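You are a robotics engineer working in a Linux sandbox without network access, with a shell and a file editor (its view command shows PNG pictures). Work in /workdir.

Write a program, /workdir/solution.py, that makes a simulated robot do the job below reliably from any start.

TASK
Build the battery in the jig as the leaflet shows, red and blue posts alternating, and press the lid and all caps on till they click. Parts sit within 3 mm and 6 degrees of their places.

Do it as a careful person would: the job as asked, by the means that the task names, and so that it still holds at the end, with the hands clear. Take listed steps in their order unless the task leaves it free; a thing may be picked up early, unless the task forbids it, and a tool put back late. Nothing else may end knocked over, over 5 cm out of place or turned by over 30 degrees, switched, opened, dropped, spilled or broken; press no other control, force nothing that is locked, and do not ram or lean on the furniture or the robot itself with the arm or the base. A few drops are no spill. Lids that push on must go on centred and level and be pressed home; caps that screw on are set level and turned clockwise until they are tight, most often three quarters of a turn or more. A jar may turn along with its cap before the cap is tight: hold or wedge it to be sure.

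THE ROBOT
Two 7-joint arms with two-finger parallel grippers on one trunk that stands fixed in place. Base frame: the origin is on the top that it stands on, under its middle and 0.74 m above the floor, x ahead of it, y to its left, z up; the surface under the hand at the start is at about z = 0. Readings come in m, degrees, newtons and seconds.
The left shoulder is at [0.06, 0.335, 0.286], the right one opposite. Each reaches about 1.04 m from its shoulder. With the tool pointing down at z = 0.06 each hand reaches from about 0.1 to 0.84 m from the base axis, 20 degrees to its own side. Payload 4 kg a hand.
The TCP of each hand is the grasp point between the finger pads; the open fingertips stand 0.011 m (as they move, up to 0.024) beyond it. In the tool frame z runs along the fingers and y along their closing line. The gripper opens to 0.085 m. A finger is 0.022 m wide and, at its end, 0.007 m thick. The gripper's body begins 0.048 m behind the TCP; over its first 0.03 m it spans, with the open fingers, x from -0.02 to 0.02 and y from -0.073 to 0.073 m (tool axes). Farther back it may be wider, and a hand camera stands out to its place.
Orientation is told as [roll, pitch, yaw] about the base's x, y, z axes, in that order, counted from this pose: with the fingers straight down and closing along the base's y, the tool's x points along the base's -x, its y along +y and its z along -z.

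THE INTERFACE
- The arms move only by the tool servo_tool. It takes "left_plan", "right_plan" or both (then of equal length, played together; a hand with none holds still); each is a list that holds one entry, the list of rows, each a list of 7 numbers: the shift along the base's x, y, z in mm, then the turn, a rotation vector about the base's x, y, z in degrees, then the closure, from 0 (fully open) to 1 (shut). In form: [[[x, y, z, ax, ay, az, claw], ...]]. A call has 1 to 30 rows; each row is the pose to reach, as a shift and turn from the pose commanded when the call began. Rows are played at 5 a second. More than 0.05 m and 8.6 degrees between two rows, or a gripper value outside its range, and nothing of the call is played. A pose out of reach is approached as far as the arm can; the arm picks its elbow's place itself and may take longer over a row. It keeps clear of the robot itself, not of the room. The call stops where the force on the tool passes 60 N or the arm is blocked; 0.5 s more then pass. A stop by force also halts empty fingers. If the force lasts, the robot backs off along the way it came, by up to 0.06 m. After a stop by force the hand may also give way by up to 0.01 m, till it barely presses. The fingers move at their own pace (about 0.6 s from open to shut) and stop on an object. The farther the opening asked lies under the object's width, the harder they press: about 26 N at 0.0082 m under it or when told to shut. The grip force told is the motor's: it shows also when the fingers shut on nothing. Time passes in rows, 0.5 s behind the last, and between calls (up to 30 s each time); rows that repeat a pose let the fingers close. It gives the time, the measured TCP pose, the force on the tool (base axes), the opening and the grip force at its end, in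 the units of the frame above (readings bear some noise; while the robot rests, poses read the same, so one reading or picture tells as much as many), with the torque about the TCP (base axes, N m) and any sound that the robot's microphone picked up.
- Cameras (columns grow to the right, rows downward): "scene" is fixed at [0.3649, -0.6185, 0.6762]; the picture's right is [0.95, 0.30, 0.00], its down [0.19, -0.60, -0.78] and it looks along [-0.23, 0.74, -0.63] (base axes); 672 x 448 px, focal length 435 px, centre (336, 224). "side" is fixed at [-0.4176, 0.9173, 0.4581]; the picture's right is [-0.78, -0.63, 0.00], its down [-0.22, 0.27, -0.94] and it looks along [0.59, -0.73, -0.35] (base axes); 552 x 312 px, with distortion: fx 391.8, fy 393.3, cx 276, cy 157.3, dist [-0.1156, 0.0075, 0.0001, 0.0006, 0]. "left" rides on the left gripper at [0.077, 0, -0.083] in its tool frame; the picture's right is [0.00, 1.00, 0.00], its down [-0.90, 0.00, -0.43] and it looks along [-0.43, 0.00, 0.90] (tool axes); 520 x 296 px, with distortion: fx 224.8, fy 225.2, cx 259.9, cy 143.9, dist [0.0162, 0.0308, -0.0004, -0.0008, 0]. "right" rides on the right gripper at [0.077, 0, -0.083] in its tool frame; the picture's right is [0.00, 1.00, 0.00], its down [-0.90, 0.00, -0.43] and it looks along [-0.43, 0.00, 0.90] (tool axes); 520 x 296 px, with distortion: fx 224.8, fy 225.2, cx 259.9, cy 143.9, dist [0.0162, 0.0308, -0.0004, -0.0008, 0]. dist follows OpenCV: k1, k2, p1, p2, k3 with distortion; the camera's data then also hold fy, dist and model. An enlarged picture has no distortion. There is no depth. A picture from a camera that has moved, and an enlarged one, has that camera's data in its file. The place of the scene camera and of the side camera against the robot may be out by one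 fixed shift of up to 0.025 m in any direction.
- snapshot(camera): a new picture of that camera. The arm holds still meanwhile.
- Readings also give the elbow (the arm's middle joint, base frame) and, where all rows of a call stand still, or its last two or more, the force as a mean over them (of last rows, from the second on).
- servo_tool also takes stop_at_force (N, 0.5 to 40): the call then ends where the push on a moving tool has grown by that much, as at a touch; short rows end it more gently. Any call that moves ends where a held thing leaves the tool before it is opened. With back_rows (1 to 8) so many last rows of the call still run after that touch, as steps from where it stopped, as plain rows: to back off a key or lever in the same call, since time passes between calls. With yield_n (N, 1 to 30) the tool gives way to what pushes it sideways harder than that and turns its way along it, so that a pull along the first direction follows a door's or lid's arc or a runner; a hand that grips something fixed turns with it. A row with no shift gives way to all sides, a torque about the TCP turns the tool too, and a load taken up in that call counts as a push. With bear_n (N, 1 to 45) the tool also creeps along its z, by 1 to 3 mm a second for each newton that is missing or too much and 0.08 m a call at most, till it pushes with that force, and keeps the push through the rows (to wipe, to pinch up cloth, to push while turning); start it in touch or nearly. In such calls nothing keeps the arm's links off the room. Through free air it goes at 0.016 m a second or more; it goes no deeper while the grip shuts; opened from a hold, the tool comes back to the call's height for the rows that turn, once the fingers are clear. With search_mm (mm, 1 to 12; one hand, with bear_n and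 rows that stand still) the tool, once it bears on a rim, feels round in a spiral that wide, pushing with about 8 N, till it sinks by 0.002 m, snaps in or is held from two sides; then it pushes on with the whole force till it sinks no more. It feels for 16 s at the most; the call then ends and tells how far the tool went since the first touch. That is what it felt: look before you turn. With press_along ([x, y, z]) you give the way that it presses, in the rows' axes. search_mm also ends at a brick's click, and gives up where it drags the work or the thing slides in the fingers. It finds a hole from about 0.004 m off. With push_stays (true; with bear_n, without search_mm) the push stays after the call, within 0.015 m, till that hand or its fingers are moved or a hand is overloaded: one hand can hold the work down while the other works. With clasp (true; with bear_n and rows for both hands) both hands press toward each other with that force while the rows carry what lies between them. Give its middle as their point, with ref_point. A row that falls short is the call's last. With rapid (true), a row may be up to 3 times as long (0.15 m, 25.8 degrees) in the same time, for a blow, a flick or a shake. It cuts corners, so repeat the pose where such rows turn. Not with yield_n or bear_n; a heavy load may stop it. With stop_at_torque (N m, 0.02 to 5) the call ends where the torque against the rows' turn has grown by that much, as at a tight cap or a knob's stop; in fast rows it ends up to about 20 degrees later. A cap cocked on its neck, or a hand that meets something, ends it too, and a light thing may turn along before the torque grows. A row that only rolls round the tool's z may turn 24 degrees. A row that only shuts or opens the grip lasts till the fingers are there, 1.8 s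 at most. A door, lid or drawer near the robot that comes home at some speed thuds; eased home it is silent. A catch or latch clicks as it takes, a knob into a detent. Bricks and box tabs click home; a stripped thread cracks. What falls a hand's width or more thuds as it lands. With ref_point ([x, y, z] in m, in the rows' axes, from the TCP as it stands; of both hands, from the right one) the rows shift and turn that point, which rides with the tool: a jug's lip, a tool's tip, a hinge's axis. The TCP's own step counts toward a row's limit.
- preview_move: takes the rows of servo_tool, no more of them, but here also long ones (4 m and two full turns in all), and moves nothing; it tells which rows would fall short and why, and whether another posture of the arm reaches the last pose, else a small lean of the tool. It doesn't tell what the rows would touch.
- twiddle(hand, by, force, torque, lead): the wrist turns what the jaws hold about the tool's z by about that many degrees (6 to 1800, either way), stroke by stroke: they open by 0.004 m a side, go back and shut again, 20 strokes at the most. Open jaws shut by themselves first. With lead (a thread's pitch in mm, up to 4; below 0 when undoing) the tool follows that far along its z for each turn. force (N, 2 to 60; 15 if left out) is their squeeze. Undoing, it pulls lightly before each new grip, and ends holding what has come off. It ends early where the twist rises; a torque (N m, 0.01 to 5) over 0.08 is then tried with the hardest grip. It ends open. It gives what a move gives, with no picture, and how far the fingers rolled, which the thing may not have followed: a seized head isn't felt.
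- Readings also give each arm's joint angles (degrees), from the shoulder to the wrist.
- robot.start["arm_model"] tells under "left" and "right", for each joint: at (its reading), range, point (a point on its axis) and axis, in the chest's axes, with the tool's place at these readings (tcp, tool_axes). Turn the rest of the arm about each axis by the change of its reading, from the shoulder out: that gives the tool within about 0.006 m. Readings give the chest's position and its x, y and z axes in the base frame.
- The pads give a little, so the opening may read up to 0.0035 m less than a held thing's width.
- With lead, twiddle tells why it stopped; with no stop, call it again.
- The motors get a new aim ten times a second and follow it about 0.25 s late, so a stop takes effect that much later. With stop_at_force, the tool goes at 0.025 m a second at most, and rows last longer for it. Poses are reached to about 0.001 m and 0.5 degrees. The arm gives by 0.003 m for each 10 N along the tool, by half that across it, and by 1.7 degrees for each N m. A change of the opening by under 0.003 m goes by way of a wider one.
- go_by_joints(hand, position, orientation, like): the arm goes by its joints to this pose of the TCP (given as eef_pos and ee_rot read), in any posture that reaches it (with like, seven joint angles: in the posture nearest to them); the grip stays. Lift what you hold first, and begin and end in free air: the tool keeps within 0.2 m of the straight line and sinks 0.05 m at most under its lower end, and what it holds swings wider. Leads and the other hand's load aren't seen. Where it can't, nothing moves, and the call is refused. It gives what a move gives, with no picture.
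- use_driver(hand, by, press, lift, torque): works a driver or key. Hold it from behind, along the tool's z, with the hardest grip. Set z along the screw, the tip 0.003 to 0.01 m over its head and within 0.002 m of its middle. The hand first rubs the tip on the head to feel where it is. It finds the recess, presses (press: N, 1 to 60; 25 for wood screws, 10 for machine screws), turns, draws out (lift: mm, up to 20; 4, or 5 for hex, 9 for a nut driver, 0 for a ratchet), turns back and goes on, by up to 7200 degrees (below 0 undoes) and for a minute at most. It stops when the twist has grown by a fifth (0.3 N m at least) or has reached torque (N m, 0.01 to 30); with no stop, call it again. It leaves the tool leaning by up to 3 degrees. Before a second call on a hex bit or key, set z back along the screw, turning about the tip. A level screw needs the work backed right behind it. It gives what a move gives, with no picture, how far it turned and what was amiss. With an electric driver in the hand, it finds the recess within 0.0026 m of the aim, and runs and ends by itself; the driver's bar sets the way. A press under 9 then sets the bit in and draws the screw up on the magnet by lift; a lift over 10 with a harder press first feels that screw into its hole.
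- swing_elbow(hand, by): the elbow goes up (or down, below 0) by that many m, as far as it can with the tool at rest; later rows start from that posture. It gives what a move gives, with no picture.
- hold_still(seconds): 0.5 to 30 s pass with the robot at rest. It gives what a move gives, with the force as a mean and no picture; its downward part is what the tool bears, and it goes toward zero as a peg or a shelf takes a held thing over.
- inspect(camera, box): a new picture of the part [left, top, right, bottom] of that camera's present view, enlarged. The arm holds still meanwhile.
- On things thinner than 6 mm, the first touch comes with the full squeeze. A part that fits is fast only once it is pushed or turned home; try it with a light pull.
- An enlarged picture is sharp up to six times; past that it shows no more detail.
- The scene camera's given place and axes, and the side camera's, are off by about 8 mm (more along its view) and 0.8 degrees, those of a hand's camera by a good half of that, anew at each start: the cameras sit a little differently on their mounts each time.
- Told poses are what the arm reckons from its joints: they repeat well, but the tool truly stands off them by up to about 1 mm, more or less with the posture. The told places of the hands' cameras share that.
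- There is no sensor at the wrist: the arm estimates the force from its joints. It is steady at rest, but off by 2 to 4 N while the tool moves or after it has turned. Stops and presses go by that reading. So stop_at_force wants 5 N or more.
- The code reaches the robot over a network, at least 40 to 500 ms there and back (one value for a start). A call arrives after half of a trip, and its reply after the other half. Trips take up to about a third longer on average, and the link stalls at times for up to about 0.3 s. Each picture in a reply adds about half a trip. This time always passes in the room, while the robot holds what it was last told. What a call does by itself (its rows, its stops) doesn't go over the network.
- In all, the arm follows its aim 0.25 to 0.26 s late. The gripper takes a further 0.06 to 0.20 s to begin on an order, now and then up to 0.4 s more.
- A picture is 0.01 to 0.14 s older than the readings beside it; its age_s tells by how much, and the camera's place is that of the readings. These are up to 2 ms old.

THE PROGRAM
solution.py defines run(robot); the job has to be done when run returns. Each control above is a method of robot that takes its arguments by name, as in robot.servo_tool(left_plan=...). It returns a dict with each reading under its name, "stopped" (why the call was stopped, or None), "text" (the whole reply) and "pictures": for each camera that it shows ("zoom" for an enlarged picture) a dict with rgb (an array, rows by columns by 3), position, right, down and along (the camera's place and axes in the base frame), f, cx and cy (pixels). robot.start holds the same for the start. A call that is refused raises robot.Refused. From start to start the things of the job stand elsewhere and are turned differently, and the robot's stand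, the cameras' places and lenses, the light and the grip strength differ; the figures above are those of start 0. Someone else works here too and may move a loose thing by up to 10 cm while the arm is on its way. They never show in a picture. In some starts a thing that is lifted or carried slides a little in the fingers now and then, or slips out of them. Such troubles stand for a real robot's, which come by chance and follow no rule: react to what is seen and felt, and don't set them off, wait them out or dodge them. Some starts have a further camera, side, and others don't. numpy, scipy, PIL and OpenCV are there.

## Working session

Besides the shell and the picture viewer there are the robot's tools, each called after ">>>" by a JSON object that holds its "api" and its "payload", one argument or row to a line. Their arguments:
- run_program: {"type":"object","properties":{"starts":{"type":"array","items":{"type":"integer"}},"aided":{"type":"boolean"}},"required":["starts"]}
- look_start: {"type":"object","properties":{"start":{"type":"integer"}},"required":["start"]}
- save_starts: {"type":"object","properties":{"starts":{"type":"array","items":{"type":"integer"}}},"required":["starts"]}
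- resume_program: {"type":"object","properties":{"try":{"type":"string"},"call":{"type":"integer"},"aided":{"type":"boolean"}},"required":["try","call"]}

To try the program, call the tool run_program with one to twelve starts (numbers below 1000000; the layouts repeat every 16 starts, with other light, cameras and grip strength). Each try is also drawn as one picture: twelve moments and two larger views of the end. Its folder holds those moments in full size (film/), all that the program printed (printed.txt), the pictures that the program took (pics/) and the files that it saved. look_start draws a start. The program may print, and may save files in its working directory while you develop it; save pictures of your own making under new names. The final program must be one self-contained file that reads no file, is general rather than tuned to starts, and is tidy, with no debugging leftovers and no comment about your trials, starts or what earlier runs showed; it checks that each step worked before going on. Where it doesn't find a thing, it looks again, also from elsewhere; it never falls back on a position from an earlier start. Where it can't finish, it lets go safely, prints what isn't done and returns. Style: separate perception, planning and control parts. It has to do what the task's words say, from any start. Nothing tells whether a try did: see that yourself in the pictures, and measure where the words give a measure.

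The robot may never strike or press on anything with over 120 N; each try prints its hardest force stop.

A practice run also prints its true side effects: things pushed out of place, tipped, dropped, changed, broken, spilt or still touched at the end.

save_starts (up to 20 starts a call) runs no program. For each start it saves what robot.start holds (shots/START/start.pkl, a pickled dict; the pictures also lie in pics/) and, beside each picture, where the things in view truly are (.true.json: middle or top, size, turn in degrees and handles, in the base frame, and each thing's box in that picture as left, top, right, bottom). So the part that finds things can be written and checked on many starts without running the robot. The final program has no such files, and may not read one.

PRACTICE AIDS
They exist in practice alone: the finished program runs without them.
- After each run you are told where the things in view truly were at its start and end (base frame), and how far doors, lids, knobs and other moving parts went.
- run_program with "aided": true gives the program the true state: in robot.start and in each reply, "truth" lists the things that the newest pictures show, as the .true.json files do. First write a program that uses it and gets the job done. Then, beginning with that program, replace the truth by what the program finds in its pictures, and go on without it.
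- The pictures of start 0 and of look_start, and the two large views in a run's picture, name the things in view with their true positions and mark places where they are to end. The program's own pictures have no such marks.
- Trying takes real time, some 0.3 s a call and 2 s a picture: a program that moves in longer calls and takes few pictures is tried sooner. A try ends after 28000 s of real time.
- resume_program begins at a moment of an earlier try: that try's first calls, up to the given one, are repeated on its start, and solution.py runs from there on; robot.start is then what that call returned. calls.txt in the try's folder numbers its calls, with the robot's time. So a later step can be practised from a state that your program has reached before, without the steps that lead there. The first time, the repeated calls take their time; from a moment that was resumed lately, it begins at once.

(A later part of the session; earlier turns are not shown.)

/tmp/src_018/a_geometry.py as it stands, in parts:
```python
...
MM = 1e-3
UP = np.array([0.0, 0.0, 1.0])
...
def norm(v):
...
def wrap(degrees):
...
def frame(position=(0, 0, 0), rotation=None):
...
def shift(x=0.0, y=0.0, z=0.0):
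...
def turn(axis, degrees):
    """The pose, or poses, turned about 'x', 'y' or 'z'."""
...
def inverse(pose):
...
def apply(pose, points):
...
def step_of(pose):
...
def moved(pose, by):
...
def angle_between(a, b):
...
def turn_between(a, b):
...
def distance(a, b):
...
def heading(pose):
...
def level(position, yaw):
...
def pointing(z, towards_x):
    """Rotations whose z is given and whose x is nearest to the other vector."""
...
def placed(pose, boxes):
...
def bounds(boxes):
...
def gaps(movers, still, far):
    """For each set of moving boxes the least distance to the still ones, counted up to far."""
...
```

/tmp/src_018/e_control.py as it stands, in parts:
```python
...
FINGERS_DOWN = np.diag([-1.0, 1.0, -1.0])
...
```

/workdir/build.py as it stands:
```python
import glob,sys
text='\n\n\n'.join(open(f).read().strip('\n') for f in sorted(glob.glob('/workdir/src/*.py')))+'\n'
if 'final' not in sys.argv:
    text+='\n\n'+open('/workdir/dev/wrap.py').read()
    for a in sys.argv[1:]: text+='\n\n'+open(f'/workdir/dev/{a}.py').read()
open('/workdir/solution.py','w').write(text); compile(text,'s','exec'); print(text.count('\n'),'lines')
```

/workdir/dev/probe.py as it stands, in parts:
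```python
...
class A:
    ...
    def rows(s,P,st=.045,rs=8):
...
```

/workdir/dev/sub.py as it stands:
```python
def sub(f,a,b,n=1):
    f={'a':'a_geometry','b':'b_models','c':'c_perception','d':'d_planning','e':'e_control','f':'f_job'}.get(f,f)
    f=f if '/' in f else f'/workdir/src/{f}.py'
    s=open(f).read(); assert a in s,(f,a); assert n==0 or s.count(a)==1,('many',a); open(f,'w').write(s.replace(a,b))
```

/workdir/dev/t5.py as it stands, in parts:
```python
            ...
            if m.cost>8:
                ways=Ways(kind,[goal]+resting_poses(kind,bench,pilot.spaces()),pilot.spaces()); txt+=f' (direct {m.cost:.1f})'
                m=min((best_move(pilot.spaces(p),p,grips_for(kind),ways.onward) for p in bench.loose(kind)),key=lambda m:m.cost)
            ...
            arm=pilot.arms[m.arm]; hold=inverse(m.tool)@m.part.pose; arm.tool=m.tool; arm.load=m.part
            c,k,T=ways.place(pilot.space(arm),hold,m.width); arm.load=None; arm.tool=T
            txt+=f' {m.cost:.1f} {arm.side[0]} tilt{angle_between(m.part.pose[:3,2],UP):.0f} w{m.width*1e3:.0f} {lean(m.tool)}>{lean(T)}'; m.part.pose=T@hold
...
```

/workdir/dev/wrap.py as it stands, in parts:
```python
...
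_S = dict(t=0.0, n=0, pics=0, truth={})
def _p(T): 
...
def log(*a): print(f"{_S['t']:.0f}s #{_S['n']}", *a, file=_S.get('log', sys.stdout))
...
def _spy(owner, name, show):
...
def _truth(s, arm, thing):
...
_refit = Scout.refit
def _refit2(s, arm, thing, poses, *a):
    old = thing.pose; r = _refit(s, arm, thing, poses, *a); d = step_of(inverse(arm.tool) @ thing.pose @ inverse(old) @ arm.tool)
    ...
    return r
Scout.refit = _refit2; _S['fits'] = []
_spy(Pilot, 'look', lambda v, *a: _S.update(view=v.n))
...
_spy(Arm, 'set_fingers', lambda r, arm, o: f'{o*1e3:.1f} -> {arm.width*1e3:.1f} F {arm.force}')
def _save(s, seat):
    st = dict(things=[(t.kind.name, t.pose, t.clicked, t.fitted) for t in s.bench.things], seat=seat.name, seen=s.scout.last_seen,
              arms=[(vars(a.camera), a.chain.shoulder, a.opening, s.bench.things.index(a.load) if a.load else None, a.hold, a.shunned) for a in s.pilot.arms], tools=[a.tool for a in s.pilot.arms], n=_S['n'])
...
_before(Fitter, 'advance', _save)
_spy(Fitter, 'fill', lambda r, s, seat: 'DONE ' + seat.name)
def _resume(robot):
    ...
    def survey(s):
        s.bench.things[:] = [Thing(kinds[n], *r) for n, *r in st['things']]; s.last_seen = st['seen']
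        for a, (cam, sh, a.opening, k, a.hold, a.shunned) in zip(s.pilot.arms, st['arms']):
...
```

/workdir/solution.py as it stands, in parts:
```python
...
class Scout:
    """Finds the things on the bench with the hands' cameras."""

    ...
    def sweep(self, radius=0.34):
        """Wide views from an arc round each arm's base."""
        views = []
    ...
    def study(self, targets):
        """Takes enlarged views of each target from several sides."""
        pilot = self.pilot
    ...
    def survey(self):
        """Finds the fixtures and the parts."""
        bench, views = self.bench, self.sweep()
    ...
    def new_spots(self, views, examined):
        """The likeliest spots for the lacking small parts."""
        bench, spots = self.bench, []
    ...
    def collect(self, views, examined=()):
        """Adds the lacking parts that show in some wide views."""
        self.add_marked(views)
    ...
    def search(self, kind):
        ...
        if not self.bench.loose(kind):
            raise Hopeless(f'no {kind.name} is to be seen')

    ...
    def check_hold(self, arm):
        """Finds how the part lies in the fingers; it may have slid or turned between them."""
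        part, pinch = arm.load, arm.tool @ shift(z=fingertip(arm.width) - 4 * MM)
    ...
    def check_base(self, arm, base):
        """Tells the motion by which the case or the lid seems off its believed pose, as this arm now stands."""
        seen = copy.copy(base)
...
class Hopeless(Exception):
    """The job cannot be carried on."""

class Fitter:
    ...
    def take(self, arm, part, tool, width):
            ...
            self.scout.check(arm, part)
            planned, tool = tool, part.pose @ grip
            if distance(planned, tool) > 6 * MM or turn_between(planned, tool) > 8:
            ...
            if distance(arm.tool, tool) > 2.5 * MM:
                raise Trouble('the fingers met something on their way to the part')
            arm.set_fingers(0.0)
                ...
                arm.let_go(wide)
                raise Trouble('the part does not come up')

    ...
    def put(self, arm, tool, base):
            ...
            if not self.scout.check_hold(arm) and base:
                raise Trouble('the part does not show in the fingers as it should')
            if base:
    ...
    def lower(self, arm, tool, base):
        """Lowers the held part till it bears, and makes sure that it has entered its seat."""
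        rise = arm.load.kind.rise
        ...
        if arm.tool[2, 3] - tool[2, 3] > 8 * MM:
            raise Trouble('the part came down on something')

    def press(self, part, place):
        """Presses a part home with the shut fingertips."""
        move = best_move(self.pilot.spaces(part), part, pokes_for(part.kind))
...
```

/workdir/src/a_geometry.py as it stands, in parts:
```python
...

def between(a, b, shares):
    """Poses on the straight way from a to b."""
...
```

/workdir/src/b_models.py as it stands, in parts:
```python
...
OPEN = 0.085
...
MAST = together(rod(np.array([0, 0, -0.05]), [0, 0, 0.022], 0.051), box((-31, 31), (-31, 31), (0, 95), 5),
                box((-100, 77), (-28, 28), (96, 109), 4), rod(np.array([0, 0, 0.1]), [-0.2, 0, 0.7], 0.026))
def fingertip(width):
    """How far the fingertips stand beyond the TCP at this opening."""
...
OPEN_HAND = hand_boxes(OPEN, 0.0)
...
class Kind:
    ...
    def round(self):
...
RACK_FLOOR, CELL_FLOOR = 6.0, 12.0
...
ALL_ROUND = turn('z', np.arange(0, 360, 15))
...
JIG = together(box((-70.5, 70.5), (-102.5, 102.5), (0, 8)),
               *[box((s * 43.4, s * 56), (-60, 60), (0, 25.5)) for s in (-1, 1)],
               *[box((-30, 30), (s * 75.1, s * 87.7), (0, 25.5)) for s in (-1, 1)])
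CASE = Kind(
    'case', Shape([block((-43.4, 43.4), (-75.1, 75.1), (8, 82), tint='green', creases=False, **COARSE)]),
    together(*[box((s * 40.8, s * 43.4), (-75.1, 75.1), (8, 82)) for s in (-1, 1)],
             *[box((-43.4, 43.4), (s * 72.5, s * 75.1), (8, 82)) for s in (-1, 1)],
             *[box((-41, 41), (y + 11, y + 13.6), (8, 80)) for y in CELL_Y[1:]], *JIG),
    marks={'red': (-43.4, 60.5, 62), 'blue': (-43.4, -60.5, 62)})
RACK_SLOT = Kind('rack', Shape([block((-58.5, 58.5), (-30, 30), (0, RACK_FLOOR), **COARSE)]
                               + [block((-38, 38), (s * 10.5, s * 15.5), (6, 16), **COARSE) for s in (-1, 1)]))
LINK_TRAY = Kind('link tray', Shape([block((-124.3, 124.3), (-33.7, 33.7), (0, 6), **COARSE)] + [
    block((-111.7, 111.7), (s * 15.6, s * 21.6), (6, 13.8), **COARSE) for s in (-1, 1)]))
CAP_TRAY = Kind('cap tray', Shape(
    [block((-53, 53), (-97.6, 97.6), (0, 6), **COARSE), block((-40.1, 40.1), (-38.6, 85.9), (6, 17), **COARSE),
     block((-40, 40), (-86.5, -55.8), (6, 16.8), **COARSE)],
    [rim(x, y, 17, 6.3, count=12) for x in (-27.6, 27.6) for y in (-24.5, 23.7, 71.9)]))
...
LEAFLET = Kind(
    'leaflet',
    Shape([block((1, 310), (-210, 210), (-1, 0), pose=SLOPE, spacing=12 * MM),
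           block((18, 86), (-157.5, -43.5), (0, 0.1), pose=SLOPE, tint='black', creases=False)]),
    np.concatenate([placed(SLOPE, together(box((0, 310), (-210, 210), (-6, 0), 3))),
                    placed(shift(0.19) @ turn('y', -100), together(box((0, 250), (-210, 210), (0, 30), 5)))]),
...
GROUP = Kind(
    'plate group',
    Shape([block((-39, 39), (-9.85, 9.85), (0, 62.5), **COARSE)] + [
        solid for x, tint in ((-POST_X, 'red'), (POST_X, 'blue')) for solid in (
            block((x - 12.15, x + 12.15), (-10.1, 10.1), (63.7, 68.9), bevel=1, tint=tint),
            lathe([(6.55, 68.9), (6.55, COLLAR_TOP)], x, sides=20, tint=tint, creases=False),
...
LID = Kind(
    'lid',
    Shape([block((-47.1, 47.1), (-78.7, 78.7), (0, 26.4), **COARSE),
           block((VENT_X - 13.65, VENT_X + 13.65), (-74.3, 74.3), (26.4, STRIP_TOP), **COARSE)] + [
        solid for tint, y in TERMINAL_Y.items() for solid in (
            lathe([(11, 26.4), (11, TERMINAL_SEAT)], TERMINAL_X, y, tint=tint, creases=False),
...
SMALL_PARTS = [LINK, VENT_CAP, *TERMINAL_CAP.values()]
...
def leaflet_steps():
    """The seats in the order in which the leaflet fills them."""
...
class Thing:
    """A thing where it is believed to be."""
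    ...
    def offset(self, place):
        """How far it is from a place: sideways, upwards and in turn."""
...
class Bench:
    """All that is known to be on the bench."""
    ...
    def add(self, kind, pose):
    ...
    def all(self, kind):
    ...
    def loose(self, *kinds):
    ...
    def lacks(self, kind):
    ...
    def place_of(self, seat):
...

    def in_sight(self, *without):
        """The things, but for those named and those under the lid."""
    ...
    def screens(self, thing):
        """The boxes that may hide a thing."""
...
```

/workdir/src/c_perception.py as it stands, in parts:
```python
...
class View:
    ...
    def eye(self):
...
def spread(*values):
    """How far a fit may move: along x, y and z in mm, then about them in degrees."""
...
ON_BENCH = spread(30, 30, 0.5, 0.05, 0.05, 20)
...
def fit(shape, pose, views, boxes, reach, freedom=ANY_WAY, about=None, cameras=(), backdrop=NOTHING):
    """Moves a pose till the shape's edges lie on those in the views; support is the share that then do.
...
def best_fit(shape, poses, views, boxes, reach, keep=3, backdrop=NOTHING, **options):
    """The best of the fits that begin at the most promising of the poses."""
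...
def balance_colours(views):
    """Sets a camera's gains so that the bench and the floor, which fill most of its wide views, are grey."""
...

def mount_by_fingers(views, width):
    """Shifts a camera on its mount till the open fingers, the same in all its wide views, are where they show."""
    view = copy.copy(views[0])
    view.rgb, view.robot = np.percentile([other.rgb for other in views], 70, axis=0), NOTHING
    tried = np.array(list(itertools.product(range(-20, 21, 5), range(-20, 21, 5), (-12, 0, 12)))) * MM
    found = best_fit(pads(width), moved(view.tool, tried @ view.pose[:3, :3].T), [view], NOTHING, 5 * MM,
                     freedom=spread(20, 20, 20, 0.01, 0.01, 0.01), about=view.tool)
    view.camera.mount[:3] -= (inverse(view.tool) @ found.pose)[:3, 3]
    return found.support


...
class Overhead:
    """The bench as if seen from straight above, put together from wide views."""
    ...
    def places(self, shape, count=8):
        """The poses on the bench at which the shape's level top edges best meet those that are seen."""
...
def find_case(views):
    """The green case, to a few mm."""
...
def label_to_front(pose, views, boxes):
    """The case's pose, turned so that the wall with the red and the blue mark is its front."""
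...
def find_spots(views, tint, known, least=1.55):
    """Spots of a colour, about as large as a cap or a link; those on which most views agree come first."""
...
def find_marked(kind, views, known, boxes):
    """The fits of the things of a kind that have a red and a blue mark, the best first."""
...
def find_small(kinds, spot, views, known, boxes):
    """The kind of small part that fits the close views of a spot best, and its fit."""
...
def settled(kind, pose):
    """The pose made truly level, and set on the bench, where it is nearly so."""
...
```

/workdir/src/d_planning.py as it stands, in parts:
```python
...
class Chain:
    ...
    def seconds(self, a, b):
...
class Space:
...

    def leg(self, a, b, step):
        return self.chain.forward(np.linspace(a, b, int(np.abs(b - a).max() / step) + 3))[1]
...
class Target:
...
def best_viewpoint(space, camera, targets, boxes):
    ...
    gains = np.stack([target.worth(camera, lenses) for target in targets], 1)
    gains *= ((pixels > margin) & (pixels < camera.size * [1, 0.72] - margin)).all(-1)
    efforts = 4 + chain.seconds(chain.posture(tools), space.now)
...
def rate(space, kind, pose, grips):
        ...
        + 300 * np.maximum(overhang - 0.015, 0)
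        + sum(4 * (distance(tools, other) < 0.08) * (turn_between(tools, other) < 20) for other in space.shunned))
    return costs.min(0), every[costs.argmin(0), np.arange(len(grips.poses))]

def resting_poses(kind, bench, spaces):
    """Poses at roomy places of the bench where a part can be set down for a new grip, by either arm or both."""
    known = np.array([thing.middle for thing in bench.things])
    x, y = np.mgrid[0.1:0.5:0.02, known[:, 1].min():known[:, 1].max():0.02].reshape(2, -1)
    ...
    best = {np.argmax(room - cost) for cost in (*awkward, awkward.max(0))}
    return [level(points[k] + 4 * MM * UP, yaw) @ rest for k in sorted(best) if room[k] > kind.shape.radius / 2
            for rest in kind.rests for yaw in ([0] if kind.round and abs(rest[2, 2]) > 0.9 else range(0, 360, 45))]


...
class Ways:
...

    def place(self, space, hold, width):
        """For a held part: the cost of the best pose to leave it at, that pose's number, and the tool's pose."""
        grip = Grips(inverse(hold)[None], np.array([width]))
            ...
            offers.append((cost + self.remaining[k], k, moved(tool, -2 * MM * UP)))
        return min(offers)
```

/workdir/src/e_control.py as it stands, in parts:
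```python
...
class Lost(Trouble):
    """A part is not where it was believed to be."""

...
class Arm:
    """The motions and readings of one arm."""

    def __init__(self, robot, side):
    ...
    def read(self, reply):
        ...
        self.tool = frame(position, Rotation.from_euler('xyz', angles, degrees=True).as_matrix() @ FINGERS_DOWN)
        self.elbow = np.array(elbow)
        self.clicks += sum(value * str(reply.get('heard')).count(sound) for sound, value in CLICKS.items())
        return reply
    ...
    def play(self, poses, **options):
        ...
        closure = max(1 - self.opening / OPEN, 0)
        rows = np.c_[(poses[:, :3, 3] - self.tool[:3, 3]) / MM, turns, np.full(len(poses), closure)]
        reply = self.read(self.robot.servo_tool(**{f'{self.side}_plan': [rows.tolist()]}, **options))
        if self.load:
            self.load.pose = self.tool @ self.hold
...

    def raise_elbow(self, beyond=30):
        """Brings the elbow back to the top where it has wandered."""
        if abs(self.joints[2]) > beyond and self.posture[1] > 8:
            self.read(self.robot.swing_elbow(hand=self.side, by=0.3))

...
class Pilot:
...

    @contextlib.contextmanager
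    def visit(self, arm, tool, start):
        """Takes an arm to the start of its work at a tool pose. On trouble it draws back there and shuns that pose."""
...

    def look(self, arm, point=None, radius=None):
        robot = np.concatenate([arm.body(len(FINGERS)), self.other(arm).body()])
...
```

```bash
cd /workdir && cat > src/f_job.py <<'E'
# ======================================================================================================
# The job
# ======================================================================================================

class Hopeless(Exception):
    """The job cannot be carried on."""


class Scout:
    """Finds the things on the bench with the hands' cameras."""

    CLOSE = 0.035
    ARCS = (0.34, 0.42, 0.28, 0.5)

    def __init__(self, pilot, bench):
        self.pilot, self.bench = pilot, bench
        self.missing = []

    def sweep(self, radius):
        """Wide views from an arc round each arm's base."""
        views = []
        for arm in self.pilot.arms:
            roll = -120 * np.sign(arm.posture[5])
            tools = arm.chain.hovering(np.arange(-84, 109, 24) * arm.chain.outward, radius, Pilot.HIGH, 25, roll)
            for tool in tools[self.pilot.space(arm).clearance(tools, OPEN_HAND, 0.02) > 0.01]:
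                if self.pilot.reach_viewpoint(arm, tool):
                    views.append(self.pilot.look(arm))
        return views

    def study(self, targets):
        """Takes enlarged views of each target from several sides."""
        pilot, failures = self.pilot, 0
        while failures < 4 and (wanting := [target for target in targets if len(target.views) < target.wanted]):
            offers = []
            for arm in pilot.arms:
                boxes = np.concatenate([self.bench.boxes(), pilot.other(arm).body()])
                value, tool, shown = best_viewpoint(pilot.space(arm), arm.camera, wanting, boxes)
                offers.append((value * (1 if arm is pilot.busy else 0.3), arm, tool, shown))
            value, arm, tool, shown = max(offers, key=lambda offer: offer[0])
            if not shown:
                return
            if pilot.reach_viewpoint(arm, tool):
                for target in shown:
                    target.views.append(pilot.look(arm, target.point, target.radius))
            else:
                failures += 1

    def calibrate(self, case, views):
        """Finds where the case is and, from that, how the cameras are turned. Tells whether all views agree."""
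        for reach in (8 * MM, 3 * MM):
            pose = level(case.pose[:3, 3] * [1, 1, 0], heading(case.pose))
            found = fit(CASE.shape, pose, views, np.concatenate([MAST, placed(pose, JIG)]), reach, ON_BENCH,
                        cameras=[arm.camera for arm in self.pilot.arms])
            case.pose = found.pose
        return found.support > 0.6

    def get_bearings(self):
        """Sweeps till the cameras are set right and agree on the case. Gives the case and the views."""
        views = []
        for radius in self.ARCS:
            views += self.sweep(radius)
            if all([set_up_camera([view for view in views if view.camera is arm.camera], arm.width)
                    for arm in self.pilot.arms]):
                case = Thing(CASE, find_case(views).pose)
                if self.calibrate(case, views):
                    return self.bench.add(CASE, case.pose), views
        raise Hopeless('the case is not to be seen')

    def survey(self):
        """Finds the fixtures and the parts."""
        bench, (case, views) = self.bench, self.get_bearings()
        self.add_marked(views)
        self.add_trays(views)
        rims = [Target(apply(case.pose, [0, 0, 0.08]), 0.1, camera=arm.camera) for arm in self.pilot.arms]
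        spots = self.new_spots(views, [])
        targets = [Target(spot.point, self.CLOSE) for spot in spots]
        self.study(targets + rims)
        views += [view for target in rims for view in target.views]
        self.calibrate(case, views)
        case.pose = label_to_front(case.pose, views, MAST)
        for part in bench.loose(GROUP, LID):
            part.pose = settled(part.kind, fit(part.kind.shape, part.pose, views, bench.screens(part), 5 * MM).pose)
        self.add_rack()
        self.add_small(spots, targets)
        self.collect(views, spots)

    def add_marked(self, views):
        bench = self.bench
        for kind in filter(bench.lacks, (LEAFLET, GROUP, LID)):
            for found in find_marked(kind, views, bench.in_sight(), bench.boxes()):
                if bench.lacks(kind):
                    bench.add(kind, settled(kind, found.pose))

    def add_trays(self, views):
        for kind in (LINK_TRAY, CAP_TRAY):
            found = best_fit(kind.shape, Overhead(views).places(kind.shape), views, self.bench.boxes(), 6 * MM,
                             freedom=ON_BENCH)
            if found.support > 0.6:
                self.bench.add(kind, found.pose)

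    def add_rack(self):
        """The rack is under the groups that stand upright above the bench."""
        for group in self.bench.all(GROUP):
            if group.pose[2, 3] > 2 * MM and angle_between(group.pose[:3, 2], UP) < 10:
                slot = self.bench.add(RACK_SLOT, level(group.pose[:3, 3] * [1, 1, 0], heading(group.pose)))
                group.pose = slot.pose @ shift(z=RACK_FLOOR * MM)

    def new_spots(self, views, examined):
        """The likeliest spots for the lacking small parts."""
        bench, spots = self.bench, []
        for tint in ('yellow', 'red', 'blue'):
            if lacking := sum(kind.count - len(bench.all(kind)) for kind in SMALL_PARTS if tint in kind.marks):
                rated = [(spot.votes - 5 * away, spot) for spot in find_spots(views, tint, bench.in_sight(), 0.9)
                         if (away := min(norm(thing.middle - spot.point) for thing in bench.things)) < 0.5
                         and all(other.tint != tint or norm(other.point - spot.point) > 0.012 for other in examined)]
                spots += [spot for _, spot in sorted(rated, key=lambda pair: -pair[0])[:lacking]]
        return spots

    def add_small(self, spots, targets):
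        bench = self.bench
        for spot, target in zip(spots, targets):
            kinds = [kind for kind in SMALL_PARTS if spot.tint in kind.marks]
            kind, found = find_small(kinds, spot, target.views, bench.in_sight(), bench.boxes())
            if found.support > 0.6 and bench.lacks(kind):
                bench.add(kind, settled(kind, found.pose))

    def collect(self, views, examined=()):
        """Adds the lacking parts that show in some wide views."""
        self.add_marked(views)
        for _ in range(3):
            spots = self.new_spots(views, examined)
            targets = [Target(spot.point, self.CLOSE) for spot in spots]
            self.study(targets)
            self.add_small(spots, targets)
            examined = [*examined, *spots]

    def forget(self, part):
        self.bench.things.remove(part)
        self.missing.append(part)

    def look_for(self, part):
        """Looks round the place where a part was lost, and at that very place."""
        bench, kind, point = self.bench, part.kind, part.middle
        low, high = bounds(bench.boxes())
        under = ((low < point) & (high > point))[:, :2].all(1) & (high[:, 2] < 0.14)
        target = Target(np.r_[point[:2], high[under, 2].max(initial=0)], 0.15)
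        self.study([target])
        self.collect(target.views)
        if bench.lacks(kind) and target.views:
            found = fit(kind.shape, part.pose, target.views, bench.boxes(), 5 * MM, backdrop=bench.backdrop(kind))
            if found.support > 0.75:
                bench.add(kind, settled(kind, found.pose))

    def search(self, kind):
        """Looks for the parts that were lost, and all over the bench while none of this kind is known."""
        while self.missing:
            self.look_for(self.missing.pop())
        for radius in np.roll(self.ARCS, -1):
            if not self.bench.loose(kind):
                self.collect(self.sweep(radius))
        if not self.bench.loose(kind):
            raise Hopeless(f'no {kind.name} is to be seen')

    def refit(self, arm, thing, likely, freedom, about=None, possible=()):
        """A thing's pose in one picture from where the hand is, if it shows near a likely or a possible one."""
        shape, bench = thing.kind.shape, self.bench
        view = self.pilot.look(arm, thing.middle, shape.radius + 0.012)
        for poses, needed in ((likely, 0.6), (possible, 0.68)):
            if len(poses):
                found = best_fit(shape, poses, [view], bench.screens(thing), 5 * MM, freedom=freedom, about=about,
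                                 backdrop=bench.backdrop(thing.kind, thing))
                if found.support > needed:
                    return found.pose
        return None

    def check(self, arm, part, *other_poses):
        """Makes sure that a part lies before the hand about as believed."""
        x, y = np.mgrid[-8:9:4, -8:9:4].reshape(2, -1) * MM
        pose = self.refit(arm, part, [part.pose, *other_poses], spread(6, 6, 0.3, 3, 3, 10),
                          possible=shift(x, y) @ part.pose)
        if pose is None:
            raise Lost(part, 'is not where it was')
        part.pose = settled(part.kind, pose)

    def check_hold(self, arm):
        """Finds how the part lies in the fingers; it may have slid or turned between them."""
        part, pinch = arm.load, arm.tool @ shift(z=fingertip(arm.width) - 4 * MM)
        x, z, turned = np.mgrid[-8:9:4, -8:9:4, -60:61:10].reshape(3, -1)
        slid = pinch @ shift(x * MM, 0, z * MM) @ turn('y', turned) @ inverse(pinch) @ part.pose
        pose = self.refit(arm, part, [part.pose], spread(2, 1, 2, 1.5, 8, 1.5), pinch, slid)
        if pose is not None:
            part.pose, arm.hold = pose, inverse(arm.tool) @ pose
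        return pose is not None

    def check_base(self, arm, base):
        """Tells the motion by which the case or the lid seems off its believed pose, as this arm now stands."""
        pose = self.refit(arm, base, [base.pose], spread(3, 3, 0.5, 0.05, 0.05, 2))
        return np.eye(4) if pose is None else pose @ inverse(base.pose)


class Fitter:
    """Brings a part to one seat."""

    STEPS = 30
    EASY, AWKWARD = 8.0, 16.0

    def __init__(self, pilot, scout, bench, seat):
        self.pilot, self.scout, self.bench, self.seat = pilot, scout, bench, seat
        self.kind, self.place = seat.kind, bench.place_of(seat)
        self.detours = None
        self.clicks, self.silences, self.doubts = pilot.clicks, 0, 0

    def fill(self):
        if not any(self.attempt(self.advance) for _ in range(self.STEPS)):
            raise Hopeless(f'the {self.seat.name} does not go in')

    def secure(self):
        """Presses the seat's part again, and fills the seat anew if that has gone."""
        self.attempt(self.press, self.nearest(self.bench.all(self.kind)))
        if self.bench.lacks(self.kind):
            self.fill()

    def attempt(self, step, *arguments):
        try:
            return step(*arguments)
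        except (Trouble, self.pilot.robot.Refused) as trouble:
            print(f'{self.seat.name}: {trouble}')
            self.detours = None
            if isinstance(trouble, Lost):
                self.scout.forget(trouble.part)

    def nearest(self, parts):
        return min(parts, key=lambda part: distance(part.pose, self.place))

    def advance(self):
        """Takes the next step towards filling the seat, by how things now stand. Tells whether it is filled."""
        for arm in self.pilot.arms:
            if arm.load:
                return self.deliver(arm)
        self.scout.search(self.kind)
        part = self.nearest(self.bench.loose(self.kind))
        sideways, height, turned = part.offset(self.place)
        part.fitted = sideways < 3 * MM and height < 3 * MM and turned < 7
        if self.kind.press and sideways < 6 * MM and height < self.kind.rise - 4 * MM and turned < 15:
            part.fitted = self.pilot.clicks > self.clicks or part.fitted and self.silences > 6
            self.silences += 1
            if not part.fitted and self.silences % 3:
                return self.press(part)
        return part.fitted or self.fetch()

    def ways(self, detours):
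        """The ways straight to the seat, or also those by a new grip on the bench."""
        spaces = self.pilot.spaces()
        if not detours:
            return Ways(self.kind, [self.place], spaces)
        if not self.detours:
            self.detours = Ways(self.kind, [self.place, *resting_poses(self.kind, self.bench, spaces)], spaces)
        return self.detours

    def fetch(self):
        """Picks up a part that lies loose on the battery, or else the one that is easiest to bring to the seat."""
        parts = self.bench.loose(self.kind)
        astray = [part for part in parts if self.bench.on_battery(part)]
        for detours, step, good in ((False, 15, self.EASY), (True, 15, self.AWKWARD), (True, 5, np.inf)):
            with self.bench.without(astray):
                ways = self.ways(detours)
            move = min((best_move(self.pilot.spaces(part), part, grips_for(self.kind, step), ways.onward)
                        for part in astray or parts), key=lambda move: move.cost)
            if move.cost < good:
                return self.take(self.pilot.arms[move.arm], move.part, move.tool, move.width)
        raise Hopeless(f'no hand gets at a {self.kind.name}')

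    def take(self, arm, part, tool, width):
        grip, space = inverse(part.pose) @ tool, self.pilot.space(arm, part)
        arm.opening = wide = width + 2 * finger_spare(space, tool, width)
        with self.pilot.visit(arm, tool, tool @ BACK):
            self.scout.check(arm, part)
            planned, tool = tool, min(part.pose @ self.kind.spins @ grip, key=lambda pose: turn_between(pose, tool))
            if distance(planned, tool) > 6 * MM or turn_between(planned, tool) > 10:
                return
            arm.feel(tool @ shift(z=-0.025), tool)
            if distance(arm.tool, tool) > 2.5 * MM:
                raise Trouble('the fingers met something on their way to the part')
            arm.set_fingers(0.0)
            if abs((found := arm.width) - width) > 3.5 * MM:
                arm.set_fingers(wide)
                raise Lost(part, 'has gone') if found < 3 * MM else Trouble('the fingers did not close as planned')
            arm.load, arm.hold = part, inverse(arm.tool) @ part.pose
            if arm.feel(moved(tool, free_lift(space, tool, arm.hand(), part) * UP), force=20.0):
                arm.let_go(wide)
                raise Trouble('the part does not come up')
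        self.clicks, self.doubts = self.pilot.clicks, 0

    def deliver(self, arm):
        """Takes the held part to the seat, or to the bench for a new grip."""
        for detours, good in ((False, self.EASY), (True, np.inf)):
            cost, k, tool = self.ways(detours).place(self.pilot.space(arm), arm.hold, arm.width)
            if cost < good and self.doubts < 3:
                return self.put(arm, tool, None if k else self.bench.all(self.seat.base)[0])
        raise Lost(self.pilot.set_aside(arm), 'was held badly and has been set down')

    def put(self, arm, tool, base):
        """Sets the held part into the seat on its base, or on the bench if no base is given."""
        part, goal = arm.load, tool @ arm.hold
        with self.pilot.visit(arm, tool, moved(tool, (self.kind.rise + HOVER) * UP)):
            self.doubts += 1
            if not self.scout.check_hold(arm) and base:
                raise Trouble('the part does not show in the fingers as it should')
            seeming = self.scout.check_base(arm, base) if base else np.eye(4)
            planned, tool = tool, seeming @ goal @ inverse(arm.hold)
            if distance(planned, tool) > 8 * MM or turn_between(planned, tool) > 8:
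                return
            self.lower(arm, tool, base)
            if base and self.kind.press and self.pilot.clicks <= self.clicks:
                arm.feel(force=self.kind.press, then_down=0.02)
            spare = finger_spare(self.pilot.space(arm), arm.tool, arm.width)
            arm.let_go(arm.width + 2 * np.clip(spare, 2.5 * MM, 4.5 * MM))
        arm.glide(arm.tool @ BACK)
        self.scout.check(arm, part, seeming @ goal)
        part.pose = inverse(seeming) @ part.pose

    def lower(self, arm, tool, base):
        """Lowers the held part till it bears, and makes sure that it has entered its seat."""
        rise = self.kind.rise
        if not arm.feel(moved(tool, (rise + HOVER / 2) * UP), moved(tool, rise * UP)):
            arm.feel(moved(tool, (rise - 2 * MM) * UP), moved(tool, 3 * MM * UP), then_down=0.012)
        if base and arm.tool[2, 3] - tool[2, 3] > 8 * MM:
            arm.feel_round(10.0)
        if arm.tool[2, 3] - tool[2, 3] > 8 * MM:
            raise Trouble('the part came down on something')

    def press(self, part):
        """Presses a part home with the shut fingertips."""
        move = best_move(self.pilot.spaces(part), part, pokes_for(self.kind))
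        if move.cost == np.inf:
            raise Trouble('no hand can press the part')
        arm = self.pilot.arms[move.arm]
        arm.opening = 0.0
        with self.pilot.visit(arm, move.tool, move.tool @ BACK):
            arm.feel(move.tool, force=self.kind.press + 8, then_down=0.026)
            part.pose = moved(part.pose, (arm.tool[2, 3] - move.tool[2, 3] + MM) * UP)
        arm.glide(move.tool @ BACK)
        arm.set_fingers(OPEN / 2)
        self.scout.check(arm, part, self.place)


def run(robot):
    bench = Bench()
    pilot = Pilot(robot, bench)
    scout = Scout(pilot, bench)
    to_do = leaflet_steps()
    pressed = [seat for seat in to_do if seat.kind.press]
    try:
        pilot.get_ready()
        scout.survey()
        while to_do:
            Fitter(pilot, scout, bench, to_do[0]).fill()
            to_do.pop(0)
        for seat in pressed:
            if pilot.clicks < len(pressed):
                Fitter(pilot, scout, bench, seat).secure()
        if pilot.clicks < len(pressed):
            print(f'All parts are in place, but {len(pressed) - pilot.clicks} of the lid and caps gave no click.')
        else:
            print('The battery is built.')
    except (Hopeless, Trouble, robot.Refused) as reason:
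        print(f'Stopped: {reason}. Not done: {", ".join(seat.name for seat in to_do) or "the last pressing"}.')
    pilot.withdraw()
E
python3 - <<'E'
exec(open('dev/sub.py').read())
sub('b','''    def in_sight(self, *without):''','''    def on_battery(self, part):
        x, y, _ = apply(inverse(self.all(CASE)[0].pose), part.middle) / MM
        return abs(x) < 48 and abs(y) < 80

    @contextlib.contextmanager
    def without(self, parts):
        """The bench as it will be once some parts have been picked up."""
        everything, self.things = self.things, [thing for thing in self.things if thing not in parts]
        yield
        self.things = everything

    def in_sight(self, *without):''')
sub('d','''def resting_poses(kind, bench, spaces):
    """Poses at roomy places of the bench where a part can be set down for a new grip, by either arm or both."""
''','''def roomy_places(kind, bench, spaces):
    """Places of the bench where a part can be set down, by either arm or both."""
''')
sub('d','''    return [level(points[k] + 4 * MM * UP, yaw) @ rest for k in sorted(best) if room[k] > kind.shape.radius / 2
            for rest in kind.rests for yaw in ([0] if kind.round and abs(rest[2, 2]) > 0.9 else range(0, 360, 45))]
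''','''    return [points[k] for k in sorted(best) if room[k] > kind.shape.radius / 2]


def resting_poses(kind, bench, spaces):
    """The poses in which a part can be set down for a new grip."""
    poses = np.array([level(point + 4 * MM * UP, yaw) @ rest
                      for point in roomy_places(kind, bench, spaces) for rest in kind.rests
                      for yaw in ([0] if kind.round and abs(rest[2, 2]) > 0.9 else range(0, 360, 45))]).reshape(-1, 4, 4)
    return poses[gaps(placed(poses, kind.boxes), spaces[0].obstacles, 4 * MM) > 3 * MM]
''')
sub('d','''    gains *= ((pixels > margin)''','''    gains *= space.shunning(tools)[:, None] == 0
    gains *= ((pixels > margin)''')
sub('d','''        + sum(4 * (distance(tools, other) < 0.08) * (turn_between(tools, other) < 20) for other in space.shunned))''','''        + 4 * space.shunning(tools))''')
sub('d','''    def leg(self, a, b, step):''','''    def shunning(self, tools):
        """How often the arm has failed near each tool pose."""
        failed = np.reshape(self.shunned, (-1, 1, 4, 4))
        return ((distance(tools, failed) < 0.08) & (turn_between(tools, failed) < 20)).sum(0)

    def leg(self, a, b, step):''')
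sub('c','''def mount_by_fingers(views, width):
    """Shifts a camera on its mount till the open fingers, the same in all its wide views, are where they show."""
    view = copy.copy(views[0])
''','''def mount_by_fingers(views, width):
    """Shifts a camera on its mount till the open fingers, the same in all its wide views, are where they show."""
    view = copy.copy(views[0])
    view.camera.mount = np.zeros(6)
''')
sub('c','''    view.camera.mount[:3] -= (inverse(view.tool) @ found.pose)[:3, 3]
    return found.support
''','''    view.camera.mount[:3] = -(inverse(view.tool) @ found.pose)[:3, 3]
    return found.support


def set_up_camera(views, width):
    """Sets a camera's colours and place from its wide views. Tells whether that worked."""
    if len(views) < 3:
        return False
    balance_colours(views)
    return mount_by_fingers(views, width) > 0.6
''')
sub('e','''        rows = np.c_[(poses[:, :3, 3] - self.tool[:3, 3]) / MM, turns, np.full(len(poses), closure)]
        reply = self.read(self.robot.servo_tool(**{f'{self.side}_plan': [rows.tolist()]}, **options))
''','''        rows = np.c_[(poses[:, :3, 3] - self.tool[:3, 3] - self.strain) / MM, turns, np.full(len(poses), closure)]
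        reply = self.read(self.robot.servo_tool(**{f'{self.side}_plan': [rows.tolist()]}, **options))
        if 'stop_at_force' in options and not reply['stopped'] and norm(self.force) > 10:
            self.strain = poses[-1, :3, 3] - self.tool[:3, 3]
        if self.load and 'left the tool' in str(reply['stopped']):
            self.read(self.robot.hold_still(seconds=0.5))
''')
sub('e','''        self.elbow = np.array(elbow)
''','''        self.elbow, self.strain = np.array(elbow), np.zeros(3)
''')
sub('e','''    """The motions and readings of one arm."""
''','''    """The motions and readings of one arm. Its strain is how far the commanded place lies beyond the measured one."""
''')
sub('e','''    def raise_elbow(self, beyond=30):''','''    def set_down(self):
        """Lowers what the hand holds till it bears, lets go of it and draws back."""
        while self.tool[2, 3] > 0.01 and not self.feel(moved(self.tool, -0.06 * UP)):
            pass
        self.let_go(self.width + 0.015)
        self.glide(self.tool @ BACK @ BACK)

    def raise_elbow(self, beyond=30):''')
sub('e','''    @contextlib.contextmanager
    def visit(''','''    def reach_viewpoint(self, arm, tool):
        """Takes an open hand to a pose. Tells whether it got there."""
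        arm.opening = OPEN
        with contextlib.suppress(Trouble), self.visit(arm, tool, tool):
            return True
        return False

    @contextlib.contextmanager
    def visit(''')
sub('e','''    def look(self, arm, point=None, radius=None):''','''    def set_aside(self, arm):
        """Sets down a part, however it is held, at a roomy place if the arm gets to one. Gives the part."""
        part, space = arm.load, self.space(arm)
        tools = np.reshape([moved(ALL_ROUND @ frame(rotation=FINGERS_DOWN), point + 0.14 * UP)
                            for point in roomy_places(part.kind, self.bench, [space])], (-1, 4, 4))
        tools = tools[space.clearance(tools, arm.hand(), 0.02) > 0.01]
        with contextlib.suppress(Trouble):
            if len(tools):
                self.travel(arm, tools[arm.chain.seconds(arm.chain.posture(tools), space.now).argmin()])
        if arm.load:
            arm.set_down()
        return part

    def withdraw(self):
        """Sets down whatever is still held and takes the hands away."""
        for arm in sorted(self.arms, key=lambda arm: arm is not self.busy):
            with contextlib.suppress(Trouble, self.robot.Refused):
                if arm.load:
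                    self.set_aside(arm)
            with contextlib.suppress(Trouble, self.robot.Refused):
                self.park(arm)

    def look(self, arm, point=None, radius=None):''')
E
python3 - <<'E'
s=open('/workdir/dev/wrap.py').read()
def r(a,b):
    global s
    assert a in s,a
    s=s.replace(a,b)
a=s.index('def _refit2'); b=s.index('Scout.refit = _refit2')
s=s[:a]+'''def _refit2(s, arm, thing, *a, **k):
    old = thing.pose; r = _refit(s, arm, thing, *a, **k); new = old if r is None else r; d = step_of(inverse(arm.tool) @ new @ inverse(old) @ arm.tool)
    log('  refit', 'held' if thing is arm.load else '', thing.kind.name, f"sup {_S['sup']:.2f}", 'NONE' if r is None else _p(new), 'moved', ((new - old)[:3, 3] * 1e3).round(1), np.degrees(d[3:]).round(1), _truth(s, arm, Thing(thing.kind, new)))
    with open('fits.pkl', 'ab') as f: pickle.dump((_S['view'], s.bench.things.index(thing), thing is arm.load, [(t.kind.name, t.pose, t.fitted) for t in s.bench.things], a, k, r), f)
    return r
'''+s[b:]
r("; _S['fits'] = []","")
r("def _save(s, seat):\n    st = dict(things=[(t.kind.name, t.pose, t.clicked, t.fitted) for t in s.bench.things], seat=seat.name, seen=s.scout.last_seen,","def _save(s):\n    seat = s.seat\n    st = dict(things=[(t.kind.name, t.pose, t.fitted) for t in s.bench.things], seat=seat.name, seen=[(t.kind.name, t.pose) for t in s.scout.missing], clicks=s.pilot.clicks,")
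r("_spy(Fitter, 'fill', lambda r, s, seat: 'DONE ' + seat.name)","_spy(Fitter, 'fill', lambda r, s: f'DONE {s.seat.name} clicks {s.pilot.clicks}')\n_before(Fitter, 'press', lambda s, part: _p(part.pose))")
r("s.last_seen = st['seen']","s.missing = [Thing(kinds[n], p) for n, p in st['seen']]; s.pilot.arms[0].clicks = st['clicks']")
open('/workdir/dev/wrap.py','w').write(s)
E
python3 build.py && python3 -c "import solution" && timeout 550 python3 dev/t5.py 5
```

```text
2131 lines
plate group 1488; lid 70; cell link 2112; vent cap 410; red terminal cap 414; blue terminal cap 414; 
start 5
  plate group in cell 6: (direct inf) 8.4 l tilt0 w20 60>0 cpu 3.3
  vent cap of cell 6: (direct 12.6) 13.4 r tilt0 w18 60>6 via [506. -62.] 2.4 l tilt45 w18 45>35 cpu 6.7
  red terminal cap: (direct inf) (coarse inf) 11.0 l tilt0 w19 20>31 via [470.  60.] 2.7 l tilt45 w19 34>33 cpu 6.9
  blue terminal cap: (direct inf) 11.2 l tilt90 w19 0>32 via [470. -63.] 3.0 r tilt45 w19 39>42 cpu 6.3
```

```bash
cd /workdir && sed -i 's/\[goal\]+resting_poses(kind,bench,pilot.spaces())/[goal,*resting_poses(kind,bench,pilot.spaces())]/' dev/t5.py && timeout 550 python3 dev/t5.py 5
```

```text
plate group 1488; lid 70; cell link 2112; vent cap 410; red terminal cap 414; blue terminal cap 414; 
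start 5
  plate group in cell 6: (direct inf) 8.5 r tilt0 w20 15>15 via [300.  73.] 1.7 l tilt0 w53 0>0 cpu 4.4
  vent cap of cell 6: (direct 12.6) 12.6 r tilt0 w18 60>60 cpu 3.3
  red terminal cap: (direct inf) (coarse inf) 5.2 l tilt0 w19 20>20 cpu 3.4
  blue terminal cap: (direct inf) 13.5 l tilt90 w19 21>15 via [300.  99.] 7.3 r tilt90 w19 30>60 cpu 3.0
```

```bash
cd /workdir && python3 - <<'E'
exec(open('dev/sub.py').read())
sub('b','''    @contextlib.contextmanager
    def without(self, parts):
        """The bench as it will be once some parts have been picked up."""
        everything, self.things = self.things, [thing for thing in self.things if thing not in parts]
        yield
        self.things = everything

''','')
sub('f','''            with self.bench.without(astray):
                ways = self.ways(detours)
''','''            ways = self.ways(detours, *astray)
''')
sub('f','''    def ways(self, detours):''','''    def ways(self, detours, *without):''')
sub('f','''        spaces = self.pilot.spaces()
        if not detours:''','''        spaces = self.pilot.spaces(*without)
        if not detours:''')
sub('f','''min(part.pose @ self.kind.spins @ grip, key=lambda pose: turn_between(pose, tool))''','part.pose @ grip')
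sub('f','turn_between(planned, tool) > 10:','turn_between(planned, tool) > 8:')
sub('f','''                if found.support > needed:
                    return found.pose
''','''                if found.support > needed:
                    return without_spin(found.pose, thing.pose) if thing.kind.round else found.pose
''')
sub('a','''def between(a, b, shares):''','''def without_spin(pose, other):
    """The pose turned about its z to be nearest to the other one."""
    return frame(pose[:3, 3], pointing(pose[:3, 2], other[:3, 0]))


def between(a, b, shares):''')
sub('f','''        arm.set_fingers(OPEN / 2)
''','')
sub('f','''            cost, k, tool = self.ways(detours).place(self.pilot.space(arm), arm.hold, arm.width)
            if cost < good and self.doubts < 3:
''','''            offers = self.ways(detours).places(self.pilot.space(arm), arm.hold, arm.width)
            cost, k, tool = min(offers[self.doubts >= 3:], default=(np.inf, 0, None))
            if cost < good and self.doubts < 6:
''')
sub('d','''    def place(self, space, hold, width):
        """For a held part: the cost of the best pose to leave it at, that pose's number, and the tool's pose."""''','''    def places(self, space, hold, width):
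        """For a held part and each pose: the cost of leaving it there, the pose's number, and the tool's pose."""''')
sub('d','''        return min(offers)''','''        return offers''')
sub('e','''            self.read(self.robot.swing_elbow(hand=self.side, by=0.3))''','''            with contextlib.suppress(self.robot.Refused):
                self.read(self.robot.swing_elbow(hand=self.side, by=0.3))''')
E
sed -i 's/c,k,T=ways.place(pilot.space(arm),hold,m.width)/c,k,T=min(ways.places(pilot.space(arm),hold,m.width))/' dev/t5.py
python3 build.py && python3 -c "import solution"; cat dev/chk.py | head -20
```

```text
2129 lines
# survey check: found things against the truth in the recording
import sys,re,pickle,glob,numpy as np,collections
for d in sorted(glob.glob(f'/workdir/runs/{sys.argv[1]}*')):
    truth={}
    with open(d+'/rec.pkl','rb') as f:
        while True:
            try: n,k,r=pickle.load(f)
            except Exception: break
            for t in r.get('truth') or []:
                truth[tuple(np.round(t['centre'],2))]=(t['name'],np.array(t['centre'])*1e3,t['tilt'])
    L=open(d+'/log.txt').read(); adds=re.findall(r' add (.*?) \[(\S+) (\S+) (\S+) yaw (\S+) tilt (\S+)\]',L)
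    c=collections.Counter(a[0] for a in adds); print(d[-11:],' '.join(f'{k[:6]}{v}' for k,v in c.items()),'min support',min(re.findall(r'find_small.*\] (\d\.\d\d)',L),default=0))
    errs=[]
    for name,p,tt in truth.values():
        if 'cap' in name or 'link' in name:
            a=min(adds,key=lambda a:np.linalg.norm(np.array(a[1:4],float)-p)); e=np.array(a[1:4],float)-p; errs.append(e); tilt=float(a[5])
            if np.abs(e).max()>1.9 or min(abs(tilt-tt),abs(180-tilt-tt) if 'link' in name else 99)>3: print('    ',name,p.round(),tt,'->',a[0],e.round(1),'tilt',tilt)
    print('     median err',np.median(errs,0).round(1),'tilts',[(n[:4],t) for n,p,t in truth.values() if t])
    for l in re.findall(r'find_small.*\] 0\.[0-7]\d',L): print('     ',l)
```

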